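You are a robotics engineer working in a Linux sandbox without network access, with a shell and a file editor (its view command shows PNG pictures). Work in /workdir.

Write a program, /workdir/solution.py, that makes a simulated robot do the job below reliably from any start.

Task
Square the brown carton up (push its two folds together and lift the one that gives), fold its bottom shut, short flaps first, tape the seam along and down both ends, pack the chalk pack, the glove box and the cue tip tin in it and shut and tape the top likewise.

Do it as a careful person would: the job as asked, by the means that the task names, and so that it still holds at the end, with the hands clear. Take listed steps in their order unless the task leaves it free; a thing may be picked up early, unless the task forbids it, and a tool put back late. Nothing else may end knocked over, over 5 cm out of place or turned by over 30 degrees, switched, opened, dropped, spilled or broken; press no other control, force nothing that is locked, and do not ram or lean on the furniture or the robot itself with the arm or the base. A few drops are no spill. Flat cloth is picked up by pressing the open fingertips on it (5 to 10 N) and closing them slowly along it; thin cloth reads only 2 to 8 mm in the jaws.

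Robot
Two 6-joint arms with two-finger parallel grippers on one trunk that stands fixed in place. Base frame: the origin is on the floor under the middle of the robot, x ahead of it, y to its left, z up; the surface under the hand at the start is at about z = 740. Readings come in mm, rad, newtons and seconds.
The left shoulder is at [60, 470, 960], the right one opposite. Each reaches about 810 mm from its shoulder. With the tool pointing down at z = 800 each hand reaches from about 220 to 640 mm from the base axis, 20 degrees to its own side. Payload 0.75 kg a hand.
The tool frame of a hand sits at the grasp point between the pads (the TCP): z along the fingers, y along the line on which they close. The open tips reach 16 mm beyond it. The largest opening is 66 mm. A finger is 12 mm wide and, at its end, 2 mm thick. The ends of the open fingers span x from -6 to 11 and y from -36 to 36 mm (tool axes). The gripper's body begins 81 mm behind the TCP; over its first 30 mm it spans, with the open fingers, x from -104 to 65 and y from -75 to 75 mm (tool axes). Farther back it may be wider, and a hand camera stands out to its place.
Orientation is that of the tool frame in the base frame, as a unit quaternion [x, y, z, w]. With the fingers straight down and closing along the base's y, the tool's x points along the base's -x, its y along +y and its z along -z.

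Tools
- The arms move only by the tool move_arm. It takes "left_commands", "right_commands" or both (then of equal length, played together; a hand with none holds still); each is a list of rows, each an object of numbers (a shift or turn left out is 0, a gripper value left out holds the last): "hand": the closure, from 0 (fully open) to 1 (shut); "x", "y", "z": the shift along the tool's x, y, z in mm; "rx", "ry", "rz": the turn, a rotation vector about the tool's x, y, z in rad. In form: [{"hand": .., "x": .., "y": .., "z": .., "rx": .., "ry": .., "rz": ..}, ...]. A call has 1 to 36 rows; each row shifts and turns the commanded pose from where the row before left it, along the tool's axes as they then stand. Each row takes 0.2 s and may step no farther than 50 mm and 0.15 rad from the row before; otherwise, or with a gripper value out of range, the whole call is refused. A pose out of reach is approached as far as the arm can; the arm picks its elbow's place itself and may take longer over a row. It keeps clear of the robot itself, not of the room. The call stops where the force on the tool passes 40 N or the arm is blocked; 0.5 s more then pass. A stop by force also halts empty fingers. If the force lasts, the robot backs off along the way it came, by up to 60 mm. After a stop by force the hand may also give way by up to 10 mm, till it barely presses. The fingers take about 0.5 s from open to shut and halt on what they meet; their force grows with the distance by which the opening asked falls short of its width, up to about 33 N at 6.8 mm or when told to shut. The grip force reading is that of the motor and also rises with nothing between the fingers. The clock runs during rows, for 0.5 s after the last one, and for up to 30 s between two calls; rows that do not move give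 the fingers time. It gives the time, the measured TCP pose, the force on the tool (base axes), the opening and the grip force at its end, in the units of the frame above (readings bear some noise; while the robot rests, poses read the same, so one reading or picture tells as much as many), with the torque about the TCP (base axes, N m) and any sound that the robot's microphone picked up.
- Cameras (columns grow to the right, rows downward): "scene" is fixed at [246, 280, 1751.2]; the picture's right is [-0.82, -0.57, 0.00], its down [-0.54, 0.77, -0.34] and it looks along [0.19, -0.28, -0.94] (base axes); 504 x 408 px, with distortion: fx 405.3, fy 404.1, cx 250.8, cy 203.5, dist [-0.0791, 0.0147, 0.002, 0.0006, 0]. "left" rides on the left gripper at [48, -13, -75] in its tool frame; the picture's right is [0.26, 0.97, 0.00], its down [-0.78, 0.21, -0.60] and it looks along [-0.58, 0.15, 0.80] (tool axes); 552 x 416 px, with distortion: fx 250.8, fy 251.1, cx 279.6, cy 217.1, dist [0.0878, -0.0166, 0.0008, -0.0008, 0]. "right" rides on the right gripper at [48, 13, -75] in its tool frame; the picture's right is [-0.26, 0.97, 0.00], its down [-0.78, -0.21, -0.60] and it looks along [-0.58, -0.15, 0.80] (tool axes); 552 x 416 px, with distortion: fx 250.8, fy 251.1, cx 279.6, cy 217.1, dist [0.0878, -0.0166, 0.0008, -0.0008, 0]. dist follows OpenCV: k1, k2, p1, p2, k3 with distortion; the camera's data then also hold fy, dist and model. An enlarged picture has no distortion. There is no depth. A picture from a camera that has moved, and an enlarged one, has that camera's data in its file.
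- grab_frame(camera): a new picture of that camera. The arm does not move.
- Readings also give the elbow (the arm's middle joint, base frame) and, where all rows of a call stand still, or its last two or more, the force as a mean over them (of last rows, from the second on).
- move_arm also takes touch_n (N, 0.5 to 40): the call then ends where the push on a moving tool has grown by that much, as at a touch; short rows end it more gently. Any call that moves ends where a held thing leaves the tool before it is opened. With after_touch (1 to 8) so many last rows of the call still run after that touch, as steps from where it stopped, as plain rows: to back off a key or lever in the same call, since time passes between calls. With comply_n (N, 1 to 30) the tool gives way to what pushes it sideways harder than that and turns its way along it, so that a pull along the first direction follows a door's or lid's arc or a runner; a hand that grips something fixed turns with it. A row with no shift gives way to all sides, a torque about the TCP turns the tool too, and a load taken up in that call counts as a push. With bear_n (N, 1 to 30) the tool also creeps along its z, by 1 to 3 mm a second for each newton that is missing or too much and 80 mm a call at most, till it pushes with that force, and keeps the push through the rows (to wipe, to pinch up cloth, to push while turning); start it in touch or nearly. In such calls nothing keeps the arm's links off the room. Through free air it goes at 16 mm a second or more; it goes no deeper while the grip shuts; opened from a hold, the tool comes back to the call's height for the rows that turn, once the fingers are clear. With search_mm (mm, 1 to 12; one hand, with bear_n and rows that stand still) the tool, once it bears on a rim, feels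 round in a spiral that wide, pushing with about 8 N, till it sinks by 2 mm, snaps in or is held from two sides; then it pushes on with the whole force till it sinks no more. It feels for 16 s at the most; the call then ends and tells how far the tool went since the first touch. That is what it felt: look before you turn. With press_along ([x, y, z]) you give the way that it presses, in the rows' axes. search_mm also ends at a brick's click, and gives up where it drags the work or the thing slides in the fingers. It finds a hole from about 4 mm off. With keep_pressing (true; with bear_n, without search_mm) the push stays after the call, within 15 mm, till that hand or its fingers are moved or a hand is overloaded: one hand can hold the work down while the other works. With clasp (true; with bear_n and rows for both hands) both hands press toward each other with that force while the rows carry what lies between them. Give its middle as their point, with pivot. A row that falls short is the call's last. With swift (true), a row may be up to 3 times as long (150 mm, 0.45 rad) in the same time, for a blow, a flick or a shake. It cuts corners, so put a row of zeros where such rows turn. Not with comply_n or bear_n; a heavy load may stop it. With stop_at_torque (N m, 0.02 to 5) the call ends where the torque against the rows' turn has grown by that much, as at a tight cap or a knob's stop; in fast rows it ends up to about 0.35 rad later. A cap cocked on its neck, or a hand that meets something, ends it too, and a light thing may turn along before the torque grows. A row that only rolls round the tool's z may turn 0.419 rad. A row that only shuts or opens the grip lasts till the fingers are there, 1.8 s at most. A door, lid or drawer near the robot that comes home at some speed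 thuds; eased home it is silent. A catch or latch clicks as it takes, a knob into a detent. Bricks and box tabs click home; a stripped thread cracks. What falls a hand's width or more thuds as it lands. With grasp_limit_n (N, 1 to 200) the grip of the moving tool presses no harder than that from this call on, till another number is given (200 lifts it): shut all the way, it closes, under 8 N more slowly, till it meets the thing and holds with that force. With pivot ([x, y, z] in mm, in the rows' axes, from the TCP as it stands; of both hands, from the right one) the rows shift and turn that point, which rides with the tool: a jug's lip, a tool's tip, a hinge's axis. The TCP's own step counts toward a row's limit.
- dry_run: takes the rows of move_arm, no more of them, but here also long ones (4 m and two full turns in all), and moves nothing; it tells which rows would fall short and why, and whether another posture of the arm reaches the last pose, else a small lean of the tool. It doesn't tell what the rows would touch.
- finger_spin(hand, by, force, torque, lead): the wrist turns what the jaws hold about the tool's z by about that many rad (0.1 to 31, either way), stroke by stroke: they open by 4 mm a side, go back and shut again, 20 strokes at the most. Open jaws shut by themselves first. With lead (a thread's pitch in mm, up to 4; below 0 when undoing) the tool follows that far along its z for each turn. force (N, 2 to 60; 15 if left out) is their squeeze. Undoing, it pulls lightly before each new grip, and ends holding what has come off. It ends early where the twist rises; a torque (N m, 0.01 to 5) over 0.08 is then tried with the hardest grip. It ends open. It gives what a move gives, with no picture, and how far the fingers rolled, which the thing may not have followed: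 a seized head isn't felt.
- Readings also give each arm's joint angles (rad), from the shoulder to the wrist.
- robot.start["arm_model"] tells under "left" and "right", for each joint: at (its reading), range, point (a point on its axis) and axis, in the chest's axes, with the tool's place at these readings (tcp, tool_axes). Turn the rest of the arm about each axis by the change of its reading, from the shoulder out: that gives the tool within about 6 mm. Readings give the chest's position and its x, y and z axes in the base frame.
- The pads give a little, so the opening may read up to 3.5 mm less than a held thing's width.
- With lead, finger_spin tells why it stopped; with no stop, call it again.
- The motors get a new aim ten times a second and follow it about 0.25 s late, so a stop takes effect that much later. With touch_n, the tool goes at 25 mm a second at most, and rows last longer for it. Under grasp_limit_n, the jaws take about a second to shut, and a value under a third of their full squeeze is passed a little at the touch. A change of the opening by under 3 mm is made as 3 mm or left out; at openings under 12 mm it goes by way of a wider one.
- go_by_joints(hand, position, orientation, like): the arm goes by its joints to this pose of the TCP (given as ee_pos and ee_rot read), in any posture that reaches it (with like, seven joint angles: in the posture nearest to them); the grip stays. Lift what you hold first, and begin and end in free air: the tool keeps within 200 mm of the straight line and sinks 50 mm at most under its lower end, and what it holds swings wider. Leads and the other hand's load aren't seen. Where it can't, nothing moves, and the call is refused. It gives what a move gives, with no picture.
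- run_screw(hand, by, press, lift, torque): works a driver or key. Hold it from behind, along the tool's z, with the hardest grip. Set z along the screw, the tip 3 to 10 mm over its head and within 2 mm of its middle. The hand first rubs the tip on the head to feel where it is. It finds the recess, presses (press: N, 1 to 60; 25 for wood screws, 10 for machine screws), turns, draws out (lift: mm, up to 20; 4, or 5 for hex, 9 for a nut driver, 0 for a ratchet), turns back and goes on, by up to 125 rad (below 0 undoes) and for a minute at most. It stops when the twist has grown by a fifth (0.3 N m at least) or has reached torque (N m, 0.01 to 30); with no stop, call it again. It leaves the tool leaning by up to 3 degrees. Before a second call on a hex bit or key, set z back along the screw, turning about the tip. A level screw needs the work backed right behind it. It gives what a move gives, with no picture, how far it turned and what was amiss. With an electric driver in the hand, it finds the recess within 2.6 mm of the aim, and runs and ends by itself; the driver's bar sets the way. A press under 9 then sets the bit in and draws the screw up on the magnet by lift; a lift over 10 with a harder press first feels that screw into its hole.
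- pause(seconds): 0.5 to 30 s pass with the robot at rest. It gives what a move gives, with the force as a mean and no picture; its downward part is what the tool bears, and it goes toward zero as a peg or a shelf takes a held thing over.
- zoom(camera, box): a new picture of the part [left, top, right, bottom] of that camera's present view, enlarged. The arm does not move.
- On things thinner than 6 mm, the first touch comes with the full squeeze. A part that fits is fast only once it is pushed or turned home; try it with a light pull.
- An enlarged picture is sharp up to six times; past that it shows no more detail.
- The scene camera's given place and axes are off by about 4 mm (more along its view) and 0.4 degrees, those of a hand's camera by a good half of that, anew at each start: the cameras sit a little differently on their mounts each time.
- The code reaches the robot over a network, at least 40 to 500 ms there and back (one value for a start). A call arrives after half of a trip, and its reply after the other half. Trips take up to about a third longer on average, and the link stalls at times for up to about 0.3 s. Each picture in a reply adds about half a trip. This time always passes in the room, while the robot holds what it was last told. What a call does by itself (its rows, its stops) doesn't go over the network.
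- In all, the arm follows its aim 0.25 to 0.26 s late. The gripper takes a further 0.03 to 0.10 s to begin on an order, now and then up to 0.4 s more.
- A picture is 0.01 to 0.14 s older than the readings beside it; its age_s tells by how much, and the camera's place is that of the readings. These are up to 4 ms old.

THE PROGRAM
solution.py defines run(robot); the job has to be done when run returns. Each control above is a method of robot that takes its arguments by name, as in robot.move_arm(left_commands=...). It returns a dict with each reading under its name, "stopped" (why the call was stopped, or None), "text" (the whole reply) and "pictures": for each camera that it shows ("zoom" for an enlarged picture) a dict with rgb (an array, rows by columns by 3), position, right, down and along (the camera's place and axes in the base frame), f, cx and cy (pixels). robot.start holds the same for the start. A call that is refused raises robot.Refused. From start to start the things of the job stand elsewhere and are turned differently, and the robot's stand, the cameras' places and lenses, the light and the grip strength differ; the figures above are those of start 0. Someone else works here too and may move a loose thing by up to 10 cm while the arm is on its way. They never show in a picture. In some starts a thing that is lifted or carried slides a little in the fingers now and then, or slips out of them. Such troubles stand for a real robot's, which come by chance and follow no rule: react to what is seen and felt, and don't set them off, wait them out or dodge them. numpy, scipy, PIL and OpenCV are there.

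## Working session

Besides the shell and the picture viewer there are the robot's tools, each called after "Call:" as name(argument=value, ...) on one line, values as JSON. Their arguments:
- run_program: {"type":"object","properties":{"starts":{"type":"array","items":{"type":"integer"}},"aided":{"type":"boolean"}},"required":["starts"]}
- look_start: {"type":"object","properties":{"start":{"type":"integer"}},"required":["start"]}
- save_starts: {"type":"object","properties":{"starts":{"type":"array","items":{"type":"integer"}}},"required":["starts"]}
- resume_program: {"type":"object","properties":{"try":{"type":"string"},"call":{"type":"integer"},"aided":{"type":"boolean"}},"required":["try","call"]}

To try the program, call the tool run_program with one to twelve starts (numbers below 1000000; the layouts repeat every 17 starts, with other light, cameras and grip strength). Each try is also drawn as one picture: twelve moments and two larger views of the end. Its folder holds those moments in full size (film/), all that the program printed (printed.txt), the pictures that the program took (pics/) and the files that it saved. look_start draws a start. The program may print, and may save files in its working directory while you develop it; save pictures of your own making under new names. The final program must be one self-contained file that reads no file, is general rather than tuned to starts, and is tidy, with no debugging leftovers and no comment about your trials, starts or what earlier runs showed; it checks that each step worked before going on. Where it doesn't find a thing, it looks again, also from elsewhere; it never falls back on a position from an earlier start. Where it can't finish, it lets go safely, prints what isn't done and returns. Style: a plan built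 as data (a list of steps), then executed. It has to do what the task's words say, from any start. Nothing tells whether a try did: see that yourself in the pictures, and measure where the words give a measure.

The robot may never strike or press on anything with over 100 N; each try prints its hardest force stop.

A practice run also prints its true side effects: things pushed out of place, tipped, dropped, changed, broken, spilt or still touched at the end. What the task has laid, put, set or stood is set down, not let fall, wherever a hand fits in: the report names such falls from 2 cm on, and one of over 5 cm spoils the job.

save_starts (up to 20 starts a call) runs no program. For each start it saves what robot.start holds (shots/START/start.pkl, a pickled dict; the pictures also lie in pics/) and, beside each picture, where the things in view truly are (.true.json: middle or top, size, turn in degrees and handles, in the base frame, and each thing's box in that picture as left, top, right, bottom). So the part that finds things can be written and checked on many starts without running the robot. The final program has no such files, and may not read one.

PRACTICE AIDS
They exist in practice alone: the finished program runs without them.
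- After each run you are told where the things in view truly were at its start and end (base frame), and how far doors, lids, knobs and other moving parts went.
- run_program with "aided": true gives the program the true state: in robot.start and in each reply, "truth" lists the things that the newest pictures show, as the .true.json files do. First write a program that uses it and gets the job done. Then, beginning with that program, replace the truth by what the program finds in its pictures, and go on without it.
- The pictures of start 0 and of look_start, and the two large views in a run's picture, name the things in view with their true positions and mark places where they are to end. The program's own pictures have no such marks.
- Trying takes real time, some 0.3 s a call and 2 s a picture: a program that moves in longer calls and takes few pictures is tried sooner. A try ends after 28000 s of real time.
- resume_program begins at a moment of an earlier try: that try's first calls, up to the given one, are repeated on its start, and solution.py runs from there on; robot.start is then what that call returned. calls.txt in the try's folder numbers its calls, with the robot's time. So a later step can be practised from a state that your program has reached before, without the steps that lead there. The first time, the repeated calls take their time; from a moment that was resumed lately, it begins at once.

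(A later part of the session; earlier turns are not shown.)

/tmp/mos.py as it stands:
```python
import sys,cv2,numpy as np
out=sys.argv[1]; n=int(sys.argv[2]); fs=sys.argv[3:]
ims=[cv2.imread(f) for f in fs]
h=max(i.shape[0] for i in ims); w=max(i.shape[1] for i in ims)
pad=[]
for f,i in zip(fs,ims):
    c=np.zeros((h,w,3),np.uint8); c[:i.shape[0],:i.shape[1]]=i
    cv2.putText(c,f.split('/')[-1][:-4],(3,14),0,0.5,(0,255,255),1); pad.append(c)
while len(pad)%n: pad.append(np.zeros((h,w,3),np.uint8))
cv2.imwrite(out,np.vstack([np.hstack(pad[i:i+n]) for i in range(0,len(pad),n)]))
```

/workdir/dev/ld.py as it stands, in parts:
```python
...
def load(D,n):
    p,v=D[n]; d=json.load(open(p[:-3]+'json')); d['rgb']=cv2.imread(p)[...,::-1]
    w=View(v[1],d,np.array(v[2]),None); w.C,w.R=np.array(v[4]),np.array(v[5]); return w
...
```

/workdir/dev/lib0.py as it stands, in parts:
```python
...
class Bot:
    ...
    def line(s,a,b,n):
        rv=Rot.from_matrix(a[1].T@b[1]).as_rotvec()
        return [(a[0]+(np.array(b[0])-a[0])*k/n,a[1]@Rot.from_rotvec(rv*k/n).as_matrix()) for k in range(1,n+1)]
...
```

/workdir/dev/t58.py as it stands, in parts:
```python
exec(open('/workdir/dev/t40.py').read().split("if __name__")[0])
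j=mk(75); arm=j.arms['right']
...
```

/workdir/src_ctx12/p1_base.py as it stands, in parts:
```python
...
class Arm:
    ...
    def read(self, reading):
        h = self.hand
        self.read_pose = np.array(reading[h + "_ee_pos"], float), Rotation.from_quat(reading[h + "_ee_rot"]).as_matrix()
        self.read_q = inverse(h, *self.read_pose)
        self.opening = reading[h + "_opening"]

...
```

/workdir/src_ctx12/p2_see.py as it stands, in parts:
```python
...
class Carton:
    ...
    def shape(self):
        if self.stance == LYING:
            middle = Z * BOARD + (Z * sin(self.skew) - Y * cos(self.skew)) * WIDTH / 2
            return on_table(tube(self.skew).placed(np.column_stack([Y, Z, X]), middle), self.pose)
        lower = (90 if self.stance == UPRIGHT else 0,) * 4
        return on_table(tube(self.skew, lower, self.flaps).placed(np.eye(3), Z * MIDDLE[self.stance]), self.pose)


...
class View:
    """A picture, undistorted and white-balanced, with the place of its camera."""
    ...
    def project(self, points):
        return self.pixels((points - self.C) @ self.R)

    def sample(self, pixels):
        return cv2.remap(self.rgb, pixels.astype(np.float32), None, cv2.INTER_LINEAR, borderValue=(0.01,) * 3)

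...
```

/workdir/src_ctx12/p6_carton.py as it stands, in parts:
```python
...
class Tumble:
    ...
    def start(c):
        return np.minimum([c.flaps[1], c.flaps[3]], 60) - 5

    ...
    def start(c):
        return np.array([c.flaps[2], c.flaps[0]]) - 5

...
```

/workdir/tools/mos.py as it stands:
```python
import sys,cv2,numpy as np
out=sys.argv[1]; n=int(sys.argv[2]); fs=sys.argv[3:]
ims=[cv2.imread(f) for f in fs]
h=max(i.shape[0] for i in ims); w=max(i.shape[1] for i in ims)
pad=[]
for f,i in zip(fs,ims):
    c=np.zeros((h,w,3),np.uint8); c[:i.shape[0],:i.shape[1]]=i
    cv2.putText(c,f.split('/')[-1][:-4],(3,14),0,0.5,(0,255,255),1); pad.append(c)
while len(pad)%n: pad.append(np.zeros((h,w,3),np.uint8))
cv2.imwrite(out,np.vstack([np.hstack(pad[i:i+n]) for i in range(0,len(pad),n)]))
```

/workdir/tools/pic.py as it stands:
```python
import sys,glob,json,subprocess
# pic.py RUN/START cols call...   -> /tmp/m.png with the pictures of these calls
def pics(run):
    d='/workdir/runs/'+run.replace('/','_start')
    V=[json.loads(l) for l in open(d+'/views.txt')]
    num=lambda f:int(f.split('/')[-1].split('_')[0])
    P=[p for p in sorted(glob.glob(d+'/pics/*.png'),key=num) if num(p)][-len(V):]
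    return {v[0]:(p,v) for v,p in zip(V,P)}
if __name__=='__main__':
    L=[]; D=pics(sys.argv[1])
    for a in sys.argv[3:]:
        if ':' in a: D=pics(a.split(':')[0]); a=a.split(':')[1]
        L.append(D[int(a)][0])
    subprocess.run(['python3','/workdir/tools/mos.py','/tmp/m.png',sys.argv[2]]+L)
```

```bash
cd /workdir && tail -32 runs/087_start25/log.txt | cut -c1-200; sed -n 236,244p runs/087_start25/calls.txt; tail -3 runs/087_start25/texts.txt | cut -c1-400; cut -d, -f1,2 runs/087_start25/views.txt | tail -32 | tr '\n' ' '
```

```text
  SOUND heard 396.5 snap
  roll (-126, -44, 33) [-4.9  3.6  1.6] [1.6 1.1 0.1] 22.9
  roll (-155, 30, 40) [ 3.  -3.  -2.2] [1.3 2.2 0.3] 22.8
== 7 lay the tape gun down t=406 #235
  SOUND heard 407.9 thud
  STOP 407.9 stopped in row 6 (right hand): the held thing left the tool; the commanded pose is now the measured one
Setback while trying to lay the tape gun down: a move was stopped: stopped in row 6 (right hand): the held thing left the tool; the commanded pose is now the measured one
  tape gun #241 [ 642.6 -265.4 -165.1] m1184 err [208.6  87.6 154.9] 
  tape gun #244 [ 642.8 -265.3 -165.7] m1227 err [208.8  87.7 154.3] 
Setback while trying to lay the tape gun down: the right arm cannot reach [ 658. -250.  940.]
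  tape gun #247 [ 642.7 -265.3 -165.6] m1219 err [208.7  87.7 154.4] 
  tape gun #250 [ 642.3 -265.2 -165.7] m1210 err [208.3  87.8 154.3] 
Setback while trying to lay the tape gun down: the right arm cannot reach [ 657. -250.  940.]
  tape gun #253 [ 642.6 -264.6 -165.2] m1209 err [208.6  88.4 154.8] 
  tape gun #256 [ 642.6 -264.5 -165. ] m1199 err [208.6  88.5 155. ] 
Setback while trying to lay the tape gun down: the right arm cannot reach [ 657. -249.  940.]
  tape gun #259 [ 642.6 -264.6 -165.1] m1211 err [208.6  88.4 154.9] 
  tape gun #262 [ 642.5 -264.9 -165.3] m1184 err [208.5  88.1 154.7] 
Setback while trying to lay the tape gun down: the right arm cannot reach [ 657. -250.  940.]
  tape gun #265 [ 642.5 -264.8 -165.2] m1205 err [208.5  88.2 154.8] 
  tape gun #268 [ 642.7 -265.1 -165.6] m1219 err [208.7  87.9 154.4] 
Setback while trying to lay the tape gun down: the right arm cannot reach [ 657. -250.  940.]
  tape gun #271 [ 642.6 -265.2 -165.5] m1215 err [208.6  87.8 154.5] 
  tape gun #274 [ 643.1 -265.1 -165.9] m1196 err [209.1  87.9 154.1] 
Setback while trying to lay the tape gun down: the right arm cannot reach [ 659. -252.  940.]
  tape gun #277 [ 642.8 -265.2 -165.7] m1214 err [208.8  87.8 154.3] 
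  tape gun #280 [ 642.6 -265.2 -165.7] m1221 err [208.6  87.8 154.3] 
Setback while trying to lay the tape gun down: the right arm cannot reach [ 657. -250.  940.]
  tape gun #283 [ 642.8 -265.2 -165.7] m1214 err [208.8  87.8 154.3] 
  tape gun #286 [ 643.1 -265.1 -165.8] m1200 err [209.1  87.9 154.2] 
Setback while trying to lay the tape gun down: the right arm cannot reach [ 659. -252.  940.]
GAVE UP
236 407.9 s move_arm
237 410.9 s move_arm
238 412.2 s move_arm
239 416.0 s move_arm
240 416.0 s zoom
241 416.1 s grab_frame
242 417.5 s move_arm
243 417.5 s zoom
244 417.6 s grab_frame
[240, "scene" [241, "right" [243, "scene" [244, "right" [246, "scene" [247, "right" [249, "scene" [250, "right" [252, "scene" [253, "right" [255, "scene" [256, "right" [258, "scene" [259, "right" [261, "scene" [262, "right" [264, "scene" [265, "right" [267, "scene" [268, "right" [270, "scene" [271, "right" [273, "scene" [274, "right" [276, "scene" [277, "right" [279, "scene" [280, "right" [282, "scene" [283, "right" [285, "scene" [286, "right" tail: cannot open 'runs/087_start25/texts.txt' for reading: No such file or directory
```

```bash
cd /workdir && python3 tools/pic.py 087/25 2 240 241 244 087/21:312 && sed -n 120,130p src/p2_see.py && cat dev/drop.py && grep -h "left the tool" runs/*/log.txt | cut -c1-120 | sort | uniq -c; grep -l "left the tool" runs/*/log.txt
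```

```text
    def shape(self):
        if self.stance == LYING:
            middle = Z * BOARD + (Z * sin(self.skew) - Y * cos(self.skew)) * WIDTH / 2
            return on_table(tube(self.skew).placed(np.column_stack([Y, Z, X]), middle), self.pose)
        lower = (90 if self.stance == UPRIGHT else 0,) * 4
        return on_table(tube(self.skew, lower, self.flaps).placed(np.eye(3), Z * MIDDLE[self.stance]), self.pose)


GUN_MIDDLE = 28.5
HANDLE = np.array([-76.0, -17, GUN_MIDDLE])
UPTURNED_SAG = 9.0
_lg=locate_gun
def locate_gun(job):
    try: return _lg(job)
    finally: print('  TRUE',{k:v for k,v in T.get('red tape gun',{}).items() if k in('centre','yaw','tilt','foot_top_z','n')})
def drops(job):
    rnd=np.random.default_rng(SEED); c=job.carton
    for k in range(NDROP):
        hoist_gun(job,grasp_gun(job)); measure_gun(job)
        a=job.arms['right']; b=roller_aims(job,c,BESIDE_THE_CARTON,-240)[0]; h=handle_path(job,job.gun_home,LAYING_DOWN)[0]
        if rnd.random()<0.5: job.travel(right=b); b=h
        path=job.route('right',b,np.zeros((0,3))); i=int(rnd.integers(0,len(path)))
        job.play({'right':[x.but(grip=1 if j<i else 0.3) for j,x in enumerate(path)]}) if False else None
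        try: job.play({'right':[x.but(grip=1 if j<i else 0.3) for j,x in enumerate(path)]})
        except Setback as e: print('  ',e)
        print('== drop',k,'row',i,'of',len(path),path[i].tcp,f'#{NC[0]}')
        job.wait(1)
        put_gun(job,gun_aside)
SEED,NDROP=1,6
PLAN[8]=Step('drops',drops,()); LAST=8; ATTEMPTS=2; RETRY=True
      1    a move was stopped: stopped in row 17 (right hand): the held thing left the tool; the commanded pose is now the measu
      1   STOP 164.4 stopped in row 8 (left hand): the held thing left the tool; the commanded pose is now the measured one
      1   STOP 179.2 stopped in row 19 (right hand): the held thing left the tool; the commanded pose is now the measured one
      1   STOP 407.9 stopped in row 6 (right hand): the held thing left the tool; the commanded pose is now the measured one
      1   STOP 448.1 stopped in row 16 (right hand): the held thing left the tool; the commanded pose is now the measured one
      1   STOP 448.7 stopped in row 16 (right hand): the held thing left the tool; the commanded pose is now the measured one
      1   STOP 456.4 stopped in row 8 (right hand): the held thing left the tool; the commanded pose is now the measured one
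      1   STOP 616.7 stopped in row 17 (right hand): the held thing left the tool; the commanded pose is now the measured one
      1   STOP 621.3 stopped in row 5 (left hand): the held thing left the tool; the commanded pose is now the measured one
      1 <run_path>.Setback: a move was stopped: stopped in row 19 (right hand): the held thing left the tool; the commanded pose
      1 <run_path>.Setback: a move was stopped: stopped in row 8 (left hand): the held thing left the tool; the commanded pose i
      1 EXC <run_path>.Setback: a move was stopped: stopped in row 16 (right hand): the held thing left the tool; the commanded 
      1 Setback while trying to lay the tape gun down: a move was stopped: stopped in row 6 (right hand): the held thing left th
      1 Setback while trying to lay the tape gun down: a move was stopped: stopped in row 8 (right hand): the held thing left th
      1 Setback while trying to pack the chalk pack: a move was stopped: stopped in row 5 (left hand): the held thing left the t
      1 Setback while trying to put the tape gun back: a move was stopped: stopped in row 16 (right hand): the held thing left t
runs/033_start7/log.txt
runs/034_start14/log.txt
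runs/078_start7/log.txt
runs/079_start13/log.txt
runs/082_start13/log.txt
runs/083_start13/log.txt
runs/084_start13/log.txt
runs/087_start25/log.txt
```

View /tmp/m.png

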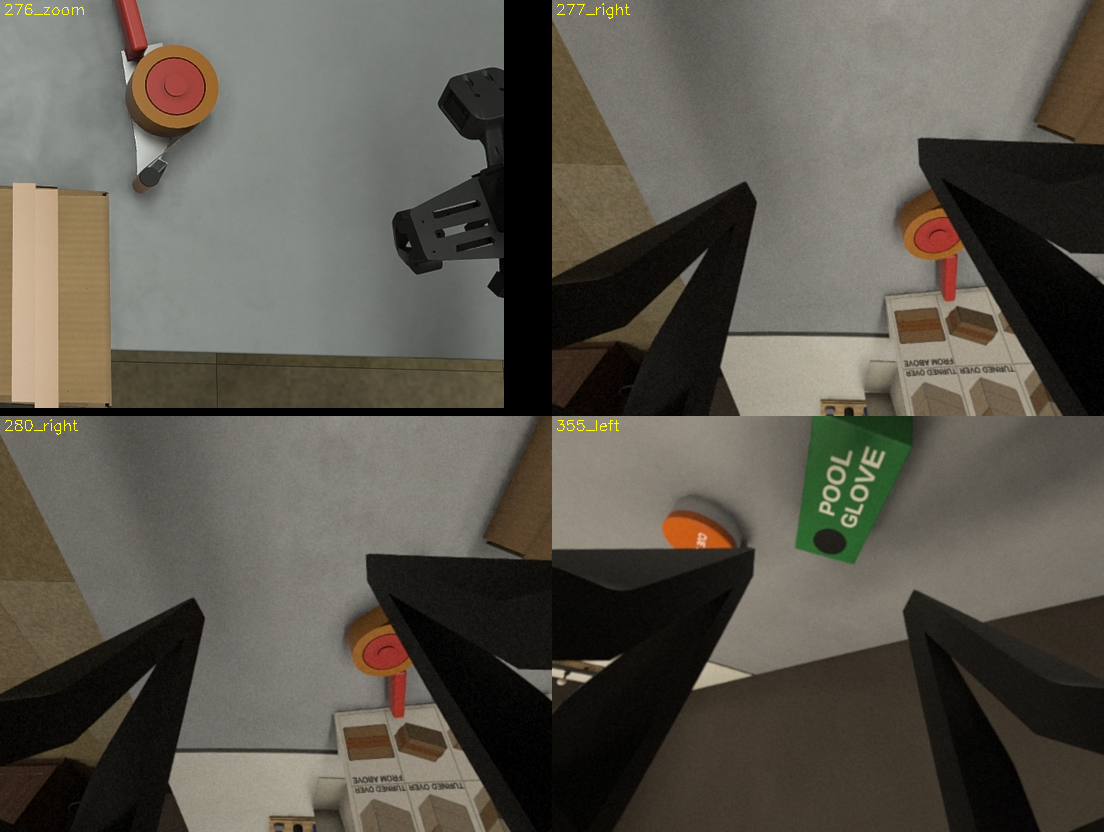

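```bash
cd /workdir && sed -n '/== 5/,/== 10/p' runs/087_start22/log.txt | cut -c1-170; sed -n '/== 11/,/== 12/p' runs/087_start30/log.txt | cut -c1-170; grep -B6 -A2 "left the tool" runs/034_start14/log.txt | cut -c1-200 | head -14
```

```text
== 5 fold the bottom's long flaps t=283 #173
  carton #176 [405.9 -29.6  89.2  89.5   2.4  84.   -1.7  84. ] n290 s0.88 d1.4  err [ 1.1 -1.6 -0.8]  lB=89 rB=89 bW=90 lW=90 rW=90
  carton #180 [406.5 -29.   90.2  91.6   3.5  84.1  -2.8  89.8] n253 s0.92 d0.9  err [ 1.7 -1.   0.2]  lB=89 rB=89 ft=2 bW=90 lW=90 rW=90
  carton #189 [ 342.6 -111.7    0.8   90.8    1.7   84.    -1.1    3.5] n185 s0.98 d1.4  err [-2.7 -1.  -0.2]  fB=-1 lB=89 rB=89 bW=91 lW=89 rW=89
  carton #193 [ 343.2 -111.4    0.9   91.1    0.2   84.    -0.1   87. ] n71 s0.97 d1.1  err [-2.2 -0.7 -0.1]  fB=-1 lB=89 rB=89 bW=91 lW=89 rW=89
  carton #200 [ 342.8 -109.3    1.1   91.1   48.8   88.    51.4   88. ] n150 s0.99 d1.6  err [-2.6 -0.5  0.1]  bB=51 fB=53 lB=89 rB=89 bW=91 lW=89 rW=89
== 6 tape the bottom t=332 #200
  carton #203 [ 342.7 -109.3    1.1   90.9   48.8   88.    51.2   88. ] n148 s0.99 d1.7  err [-2.7 -0.5  0.1]  bB=51 fB=53 lB=89 rB=89 bW=91 lW=89 rW=89
  tape gun #206 [ 501.1 -469.6   24.7] m1433 err [ 0.1  0.4 -0.3] 
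  tape gun #209 [ 499.9 -470.2   24.9] m1058 err [-1.1 -0.2 -0.1] 
  carton #221 [ 343.2 -110.2    0.8   90.2   48.6   87.9   51.4   88. ] n108 s0.96 d0.9  err [-2.1 -1.5 -0.2]  bB=51 fB=53 lB=89 rB=89 ft=1 bW=91 lW=89 rW=89
  mount droop 80 n49 s0.89 d1.0 op 21.8
  roll (134, -40, 15) [-2.  -0.5 -3.8] [-0.4 -0.6 -4. ] 21.8
  SOUND heard 386.7 rip
  roll (65, 12, 38) [ 28.2 -26.   -0.5] [-21.9  -9.2  -0.4] 23.1
  roll (-70, 12, 44) [ 40.5 -14.5  16.8] [ 0.2 -0.8 -3.1] 39.6
  roll (-126, -44, 55) [50.6 -7.9 34.1] [  8.1  13.8 -22.7] 37.6
  roll (-126, -44, 33) [50.9  0.8 33.1] [ 11.7  18.5 -36.8] 37.6
  SOUND heard 416.0 snap
  roll (-155, 30, 40) [10.5  3.3 12.3] [ 11.8  17.9 -35.5] 24.8
== 7 lay the tape gun down t=423 #234
  tape gun #244 [ 547.6 -447.    25.7] m1337 err [ 1.6 -0.   1.7] 
  tape gun #247 [ 547.2 -447.2   25.7] m1348 err [ 1.2 -0.2  1.7] 
  tape gun #250 [ 544.3 -447.1   24.4] m1324 err [-1.7 -0.1  0.4] 
  tape gun #262 [ 498.3 -464.2   25. ] m1500 err [-0.7  0.8 -0. ] 
== 8 check the bottom's tape t=482 #262
  carton #266 [ 290.9 -155.3    4.4   90.4   90.    90.    90.    90. ] n104 s0.90 d1.7  err [-1.4  0.3  0.4]  bB=44 fB=44 lB=89 rB=89 bt=1 ft=1 bW=90 lW=90 rW=90
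  carton #282 [ 291.1 -154.6    4.    90.    90.    90.    90.    90. ] n120 s0.89 d1.3  err [-1.3  1.   0. ]  bB=44 fB=44 lB=89 rB=89 bt=1 ft=1 bW=90 lW=90 rW=90
  carton #286 [ 290.8 -155.8    4.3   90.3   90.    90.    90.    90. ] n33 s1.00 d3.3 REJECT err [-1.5 -0.2  0.3]  bB=44 fB=44 lB=89 rB=89 bt=1 ft=1 bW=90 lW=90 rW=90
  carton #290 [ 291.1 -154.8    4.1   89.9   90.    90.    90.    90. ] n115 s0.89 d1.3  err [-1.2  0.8  0.1]  bB=44 fB=44 lB=89 rB=89 bt=1 ft=1 bW=90 lW=90 rW=90
  carton #298 [ 343.2 -111.2    0.3   88.7   90.    90.    90.    90. ] n149 s0.94 d1.6  err [0.2 0.5 0.3]  bB=44 fB=44 lB=89 rB=89 bW=89 lW=91 rW=91
  tape gun #301 [ 498.2 -464.3   24.9] m1472 err [-0.8  0.7 -0.1] 
  tape gun #304 [ 497.1 -464.9   25.1] m1092 err [-1.9  0.1  0.1] 
  carton #316 [ 343.4 -113.     0.    88.4   90.    90.    90.    90. ] n74 s0.97 d1.0  err [ 0.4 -1.3  0. ]  bB=44 fB=44 lB=89 rB=89 ft=2 bW=89 lW=91 rW=91
  mount droop 69 n30 s0.68 d1.2 op 21.8
  roll (134, -40, 15) [ 0.1  0.3 -1.6] [-2.5 -2.2 -4.1] 21.8
  SOUND heard 581.7 rip, rip, rip, rip
  roll (65, 12, 38) [-3.3 -2.9 -2.7] [-2.6 -1.8 -4.1] 22.4
  SOUND heard 593.9 rip, rip, rip, rip
  roll (-70, 12, 44) [-2.4 -0.3 -3.2] [-0.  -0.  -4.2] 22.4
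  SOUND heard 604.6 rip, rip
  roll (-126, -44, 55) [-0.7  2.1 -2.3] [ 0.7 -0.8  0.6] 23.1
  SOUND heard 608.5 snap
  roll (-126, -44, 33) [-5.2  3.5  1.8] [ 0.8 -0.7  0.5] 23.1
  roll (-155, 30, 40) [ 4.4 -1.3 -1.6] [ 0.5 -0.8  0.7] 22.4
  tape gun #339 [ 509.7 -462.7   24.4] m1445 err [-0.3  0.3 -0.6] 
  carton #343 [ 342.7 -109.1    1.1   88.9   90.    90.    90.    90. ] n174 s0.95 d1.6  err [0.3 0.6 0.1]  bB=90 fB=90 lB=90 rB=90 bW=89 lW=91 rW=91
== 9 stand it on its bottom t=659 #355
  carton #359 [ 342.5 -109.5    1.    89.    90.    90.    90.    90. ] n174 s0.94 d1.7  err [0.2 0.2 0. ]  bB=90 fB=90 lB=90 rB=90 bW=89 lW=91 rW=91
  carton #363 [ 343.7 -107.5    3.5   88.7   90.    90.    90.    90. ] n29 s0.97 d2.1 REJECT err [1.4 2.2 2.5]  bB=90 fB=90 lB=90 rB=90 ft=2 bW=89 lW=91 rW=91
  carton #367 [ 342.5 -109.4    1.    88.9   90.    90.    90.    90. ] n175 s0.94 d1.7  err [0.2 0.3 0. ]  bB=90 fB=90 lB=90 rB=90 bW=89 lW=91 rW=91
  carton #375 [411.  -16.    1.   90.9   0.9   1.1   2.1  -4.8] n259 s0.95 d1.3  err [-0.3 -0.2 -0. ]  fB=90 lB=90 bW=89 lW=91
== 10 spread the top's long flaps t=702 #378
== 11 pack the chalk pack t=562 #263
  carton #266 [405.4 -17.1   0.1  88.5 -26.6   0.3 -22.9   2. ] n330 s0.94 d1.3  err [ 2.  -3.4 -0.9]  fB=90 lB=90 bt=-26 ft=-24 bW=91 lW=89 rW=89
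  cue tip tin #269 [473.5 210.6   0. ] m99 err [ 3.5 -3.4 -0. ] 
  glove box #269 [339.2 221.9   1.2] m154 err [ 3.2 -2.1 -0.8] 
  chalk pack #269 [625.5 265.   16.3] m573 err [ 5.5 -4.  -0.7] 
  chalk pack #272 [623.  263.9  16.2] m326 err [ 3.  -5.1 -0.8] 
  chalk pack #280 [698.9 260.3  16.4] m449 err [ 5.9 -5.7 -0.6] 
Setback while trying to pack the chalk pack: the chalk pack cannot be grasped where it lies
  carton #285 [405.3 -17.2   0.1  88.5 -26.4   0.2 -23.    2.1] n333 s0.95 d1.3  err [ 2.  -3.5 -0.9]  fB=90 lB=90 bt=-26 ft=-24 bW=91 lW=89 rW=89
  cue tip tin #288 [473.5 210.7   0. ] m105 err [ 3.5 -3.3 -0. ] 
  glove box #288 [339.4 221.9   1.1] m149 err [ 3.4 -2.1 -0.9] 
  chalk pack #288 [699.1 260.3  16.4] m459 err [ 6.1 -5.7 -0.6] 
  chalk pack #291 [697.8 259.9  15.8] m409 err [ 4.8 -6.1 -1.2] 
  cue tip tin #304 [473.6 211.    0. ] m103 err [ 3.6 -3.   0. ] 
  glove box #304 [339.3 222.1   1.1] m155 err [ 3.3 -1.9 -0.9] 
  chalk pack #304 [523.2 311.5   1.4] m549 err [ 6.2 -2.5  0.4] 
  chalk pack #307 [521.9 310.6   0.1] m422 err [ 4.9 -3.4 -0.9] 
  carton #316 [404.8 -15.9   0.2  88.7 -26.7   0.1 -22.9   2. ] n197 s0.89 d1.8  err [ 1.5 -2.2 -0.8]  bB=90 fB=90 lB=90 rB=90 bt=-26 ft=-24 bW=91 lW=89 rW=89 ch[  3. -14
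== 12 pack the glove box t=668 #322
== 2 square the carton up t=164 #110
  carton #114 [348.6 -80.9  22.7   2.    0.    0.    0.    0. ] n325 s0.99 d0.9  err [-2.4 -1.9 -0.3]  bW=178 lW=2 rW=2
  carton #118 [349.2 -78.   22.8   2.    0.    0.    0.    0. ] n114 s0.91 d1.1  err [-1.8  1.  -0.2]  bW=178 lW=2 rW=2
  square t=174 l aim[306.1  20.6 741. ] err[0.7 0.4 0.2] re0.4 F[-4.1  7.2  2.6] op0.0
  square t=174 r aim[ 449.1 -320.9  748.8] err[-0.3  2.9 -1.5] re1.0 F[ 7.4 -1.4 -3.7] op36.4
  square t=174 #120 [351. -79.  23.] tilt 0  bW=178 lW=2 rW=2
  STOP 179.2 stopped in row 19 (right hand): the held thing left the tool; the commanded pose is now the measured one
e
                                              ~~~~~~~~~~~^^^^^^^^^^^^^^^^^^^^^
--
    ~~~~~^^^^^^^^^^
  File "solution.py", line 728, in move
    self.play({hand: path + path[-1:] * hold for hand, path in paths.items()})
    ~~~~~~~~~^^^^^^^^^^^^^^^^^^^^^^^^^^^^^^^^^^^^^^^^^^^^^^^^^^^^^^^^^^^^^^^^^
```

```bash
cd /workdir && cut -d, -f1,2 runs/087_start22/views.txt | tr -d '[" ' | awk -F, '$1>215 && $1<282' | tr '\n' ' '; ls runs/087_start22/film; python3 tools/pic.py 087/22 3 222 264 265 266 269 270 341 342 343
```

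```text
220,scene 221,left 222,right 243,scene 244,right 246,scene 247,right 249,scene 250,right 252,scene 253,right 261,scene 262,right 264,scene 265,left 266,right 268,scene 269,left 270,right 272,scene 273,left 274,right 276,scene 277,left 278,right 280,scene 281,left 00_0s.png
01_36s.png
02_76s.png
03_118s.png
04_165s.png
05_241s.png
06_387s.png
07_543s.png
08_717s.png
09_842s.png
10_990s.png
11_1109s.png
```

View /tmp/m.png

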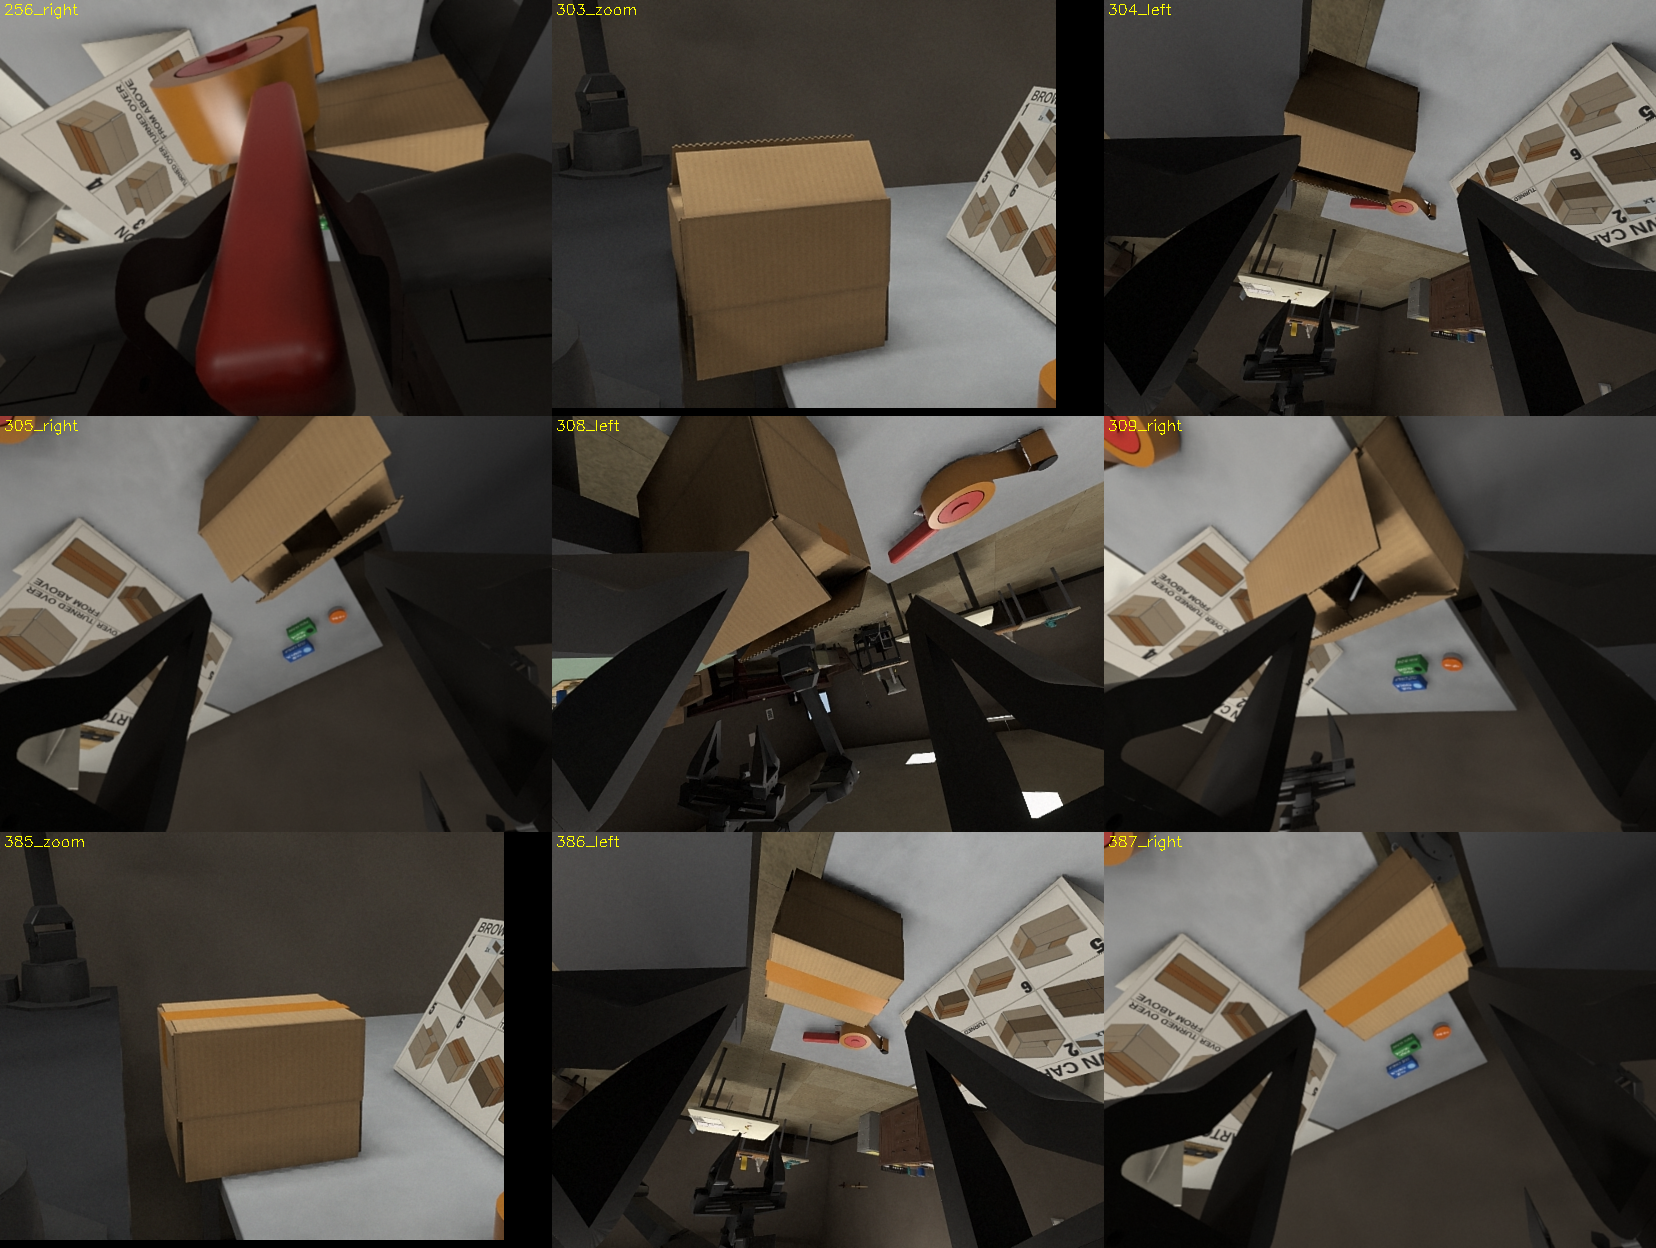

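View /workdir/runs/087_start22/film/06_387s.png

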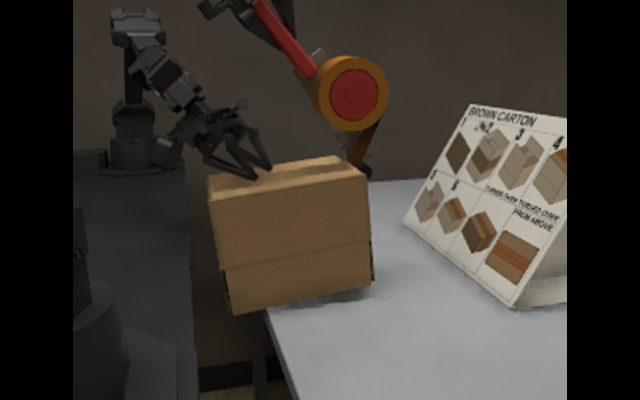

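```bash
cd /workdir && sed -n 220,236p runs/087_start22/calls.txt; grep -h -A4 "mount droop" runs/08[57]*/log.txt | grep -E "mount|roll \(134|roll \(65" | tr '\n' ' ' | sed 's/mount/\nmount/g; s/  */ /g' | cut -c1-190
```

```text
220 371.7 s zoom
221 372.0 s grab_frame
222 372.4 s grab_frame
223 375.5 s move_arm
224 377.2 s move_arm
225 380.1 s move_arm
226 386.7 s move_arm
227 394.2 s move_arm
228 398.9 s move_arm
229 402.9 s move_arm
230 409.4 s move_arm
231 413.1 s move_arm
232 416.0 s move_arm
233 419.9 s move_arm
234 422.9 s move_arm
235 425.1 s move_arm
236 432.3 s move_arm
 
mount droop 76 n25 s0.76 d1.6 op 21.8 roll (134, -40, 15) [-1.9 -0.4 -3.7] [-2. -1. -3.6] 21.8 roll (65, 12, 38) [-3. -3.3 -1.1] [-2.1 -0.7 -3.8] 22.5 
mount droop 77 n15 s0.88 d1.5 op 21.8 roll (134, -40, 15) [-1.5 -0.6 -3.7] [-2.2 -0.8 -4.1] 21.8 roll (65, 12, 38) [-2.4 -5.5 -2.7] [-2.3 -0.7 -4.3] 22.5 
mount droop 76 n21 s0.68 d1.5 op 21.6 roll (134, -40, 15) [-1.9 -1.3 -2.7] [-2.3 -0.1 -2.2] 21.6 roll (65, 12, 38) [-4. -3.3 -1.4] [-2.3 -0.3 -2.4] 22.6 
mount droop 75 n10 s0.62 d3.7 op 21.6 roll (134, -40, 15) [-2.9 -1. -3. ] [-1.3 -1. -2.6] 21.6 roll (65, 12, 38) [-2.2 -2.1 2.7] [-1.3 -0.9 -2.6] 22.9 
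mount droop 80 n29 s0.78 d1.4 op 22.0 roll (134, -40, 15) [-3.1 -0.1 -3.4] [-0.3 0.3 -4.7] 22.0 roll (65, 12, 38) [-7.5 -1.9 -2.6] [-0.2 0.1 -4.7] 22.7 
mount droop 65 n22 s0.63 d1.6 op 22.0 roll (134, -40, 15) [-1.2 0.3 -5.2] [-1.4 -3.5 -5. ] 22.0 roll (65, 12, 38) [-4.7 -0.5 -2.4] [-1.3 -3.4 -5. ] 22.7 
mount droop 82 n40 s0.89 d0.9 op 21.8 roll (134, -40, 15) [-2.4 -2.6 -1.1] [-3.4 -1.9 -1.7] 21.8 roll (65, 12, 38) [-8. -3.6 -2.3] [-3.4 -1.7 -1.7] 22.6 
mount droop 81 n46 s0.90 d0.8 op 21.8 roll (134, -40, 15) [-3. -2.1 -1.4] [-1.9 -0.5 -2.3] 21.8 roll (65, 12, 38) [-5.8 -6.3 -3. ] [-1.9 -0.5 -2.4] 22.6 
mount droop 76 n11 s0.73 d2.8 op 21.6 roll (134, -40, 15) [-0.6 -1.1 -3.8] [-2.2 -0.5 -2.4] 21.6 roll (65, 12, 38) [-6.5 -1.7 -3.1] [-2.2 -0.2 -2.5] 22.7 
mount droop 73 n19 s0.90 d1.5 op 21.6 roll (134, -40, 15) [-3.8 -0.2 -4. ] [-3.2 -0.7 -2.9] 21.6 roll (65, 12, 38) [-6.9 -4. -3.4] [-3.3 -0.5 -3. ] 22.7 
mount droop 79 n8 s1.00 d3.0 op 21.8 roll (134, -40, 15) [-1.2 -0.5 -1.7] [-4. -2.1 -1.7] 21.8 roll (65, 12, 38) [-4.1 -2.3 -2.2] [-4. -1.8 -1.9] 22.8 
mount droop 74 n16 s0.89 d3.0 op 21.8 roll (134, -40, 15) [-0.3 -0.1 -2.4] [-5.1 -0.8 -1.9] 21.8 roll (65, 12, 38) [-1.7 -3. -2. ] [-5. -0.8 -2. ] 22.4 
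mount droop 82 n28 s0.80 d0.9 op 21.6 roll (134, -40, 15) [-4.4 -0.4 -5.5] [-3.1 -1.6 -1.8] 21.6 roll (65, 12, 38) [-5.3 -2.8 -3.5] [-3.3 -1.7 -2.1] 22.7 
mount droop 81 n28 s0.78 d1.6 op 21.6 roll (134, -40, 15) [-3.2 -0.5 -6.5] [-3.8 -1.2 -1.9] 21.6 roll (65, 12, 38) [-3.1 -5.6 -3.8] [-3.8 -1.2 -2.2] 22.7 
mount droop 83 n29 s0.81 d0.9 op 21.8 roll (134, -40, 15) [-1.9 -0.1 -3.7] [-1.7 -0.5 -4.6] 21.8 roll (65, 12, 38) [-4.6 -2.3 -2. ] [-1.8 -1. -4.6] 22.8 
mount droop 80 n25 s0.69 d1.5 op 21.8 roll (134, -40, 15) [-2.1 -0.9 -3.3] [-1.6 -1.7 -4.7] 21.8 roll (65, 12, 38) [-3.1 -1.1 1.5] [-1.5 -1.7 -4.8] 22.8 
mount droop 75 n23 s0.68 d1.4 op 21.8 roll (134, -40, 15) [-2.1 -1. -2.4] [-2.4 -1.7 -1.3] 21.8 roll (65, 12, 38) [-6.8 -2.4 -3. ] [-2.4 -1.8 -1.5] 22.7 
mount droop 80 n49 s0.89 d1.0 op 21.8 roll (134, -40, 15) [-2. -0.5 -3.8] [-0.4 -0.6 -4. ] 21.8 roll (65, 12, 38) [ 28.2 -26. -0.5] [-21.9 -9.2 -0.4] 23.1 
mount droop 69 n30 s0.68 d1.2 op 21.8 roll (134, -40, 15) [ 0.1 0.3 -1.6] [-2.5 -2.2 -4.1] 21.8 roll (65, 12, 38) [-3.3 -2.9 -2.7] [-2.6 -1.8 -4.1] 22.4 
mount droop 64 n12 s0.43 d1.4 op 21.8 roll (134, -40, 15) [ 0.9 -0.6 -3.6] [-1.7 0.9 -4.4] 21.8 roll (65, 12, 38) [ 0. -2.4 -2.3] [-1.5 0.7 -4.4] 22.4 
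mount droop 73 n20 s0.83 d1.5 op 21.8 roll (134, -40, 15) [-0.1 -0.3 -2.6] [-1.7 -1.6 -2.4] 21.8 roll (65, 12, 38) [-5.1 -2.5 -2.4] [-1.8 -1.2 -2.4] 22.6 
mount droop 71 n11 s0.65 d2.7 op 21.8 roll (134, -40, 15) [-0.4 -2. -1.8] [-2.2 -0. -2.5] 21.8 roll (65, 12, 38) [-2.7 -7.3 -3.1] [-2.2 -0.1 -2.6] 22.6 
mount droop 75 n21 s0.78 d1.5 op 21.7 roll (134, -40, 15) [-1.9 1.1 -3.7] [-3. -0.3 -4.1] 21.7 roll (65, 12, 38) [-5.5 -3.3 -3.1] [-3.1 0.1 -4.2] 22.8 
mount droop 79 n22 s0.85 d1.6 op 21.8 roll (134, -40, 15) [ 0. -0.5 -4.5] [-2.1 -0.9 -2.5] 21.8 roll (65, 12, 38) [-3.1 -2.5 -3.3] [-2.3 -0.2 -2.6] 22.7 
mount droop 74 n26 s0.76 d1.6 op 21.8 roll (134, -40, 15) [-2.2 -1.1 -7.1] [-2.6 -0.3 -2.9] 21.8 roll (65, 12, 38) [-2.5 -3.9 -3.8] [-2.4 -0.2 -2.9] 22.7 
mount droop 76 n27 s0.93 d1.5 op 21.6 roll (134, -40, 15) [-3.1 -1.5 -2.4] [-1.8 -2.8 -2.8] 21.6 roll (65, 12, 38) [-6.1 -2.9 -2.6] [-1.8 -3.1 -2.9] 22.7 
mount droop 78 n28 s0.82 d1.6 op 21.6 roll (134, -40, 15) [-5.8 0.5 -4.6] [ 0.2 -2.1 -2.9] 21.6 roll (65, 12, 38) [-7.4 -3.1 -3.3] [ 0.1 -2.1 -3. ] 22.7 
mount droop 83 n28 s0.72 d1.0 op 21.6 roll (134, -40, 15) [-3.1 -0.2 -2.5] [-5.1 -1.3 -0.9] 21.6 roll (65, 12, 38) [-7.9 -4. -3.3] [-4.9 -1.6 -1. ] 22.7 
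mount droop 84 n38 s0.83 d0.8 op 21.6 roll (134, -40, 15) [-1.2 1.7 -1.7] [-6.4 -1.5 -1.8] 21.6 roll (65, 12, 38) [-4.7 -2.4 -4.3] [-6.4 -1.6 -1.9] 22.7 
```

```bash
cd /workdir && ls shots | tr '\n' ' '; cat > /tmp/t.py <<'E'
__name__='x'
exec(open('/workdir/dev/t40.py').read())
import os
tiles=[]
for s in range(17):
    st=pickle.load(open(f'/workdir/shots/{s}/start.pkl','rb'))
    v=View('scene',st['pictures']['scene'],np.full(3,135.),None)
    xs=np.arange(520,100,-2.); ys=np.arange(450,-650,-2.)
    P=np.stack(np.broadcast_arrays(xs[:,None],ys[None,:],740.),-1)
    im=np.clip(v.sample(v.project(P))*135,0,255).astype(np.uint8).copy()
    for x in (200,250,300): cv2.line(im,(0,int((520-x)/2)),(im.shape[1],int((520-x)/2)),(255,255,0) if x==250 else (0,255,255),1) if False else [cv2.circle(im,(int((450-y)/2),int((520-x)/2)),1,(255,255,0) if x==250 else (0,255,255),-1) for y in range(400,-650,-50)]
    cv2.rectangle(im,(int((450+112-78)/2),int((520-342-113)/2)),(int((450+112+78)/2),int((520-342+113)/2)),(255,0,0),1)
    cv2.putText(im,str(s),(5,20),0,0.7,(255,255,0),2); tiles.append(im)
tiles.append(tiles[0]*0)
cv2.imwrite('/tmp/m.png',np.vstack([np.hstack(tiles[i:i+3]) for i in range(0,18,3)])[...,::-1])
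E
python3 /tmp/t.py
```

```text
0 1 10 11 12 13 14 15 16 2 3 4 5 6 7 8 9 
```

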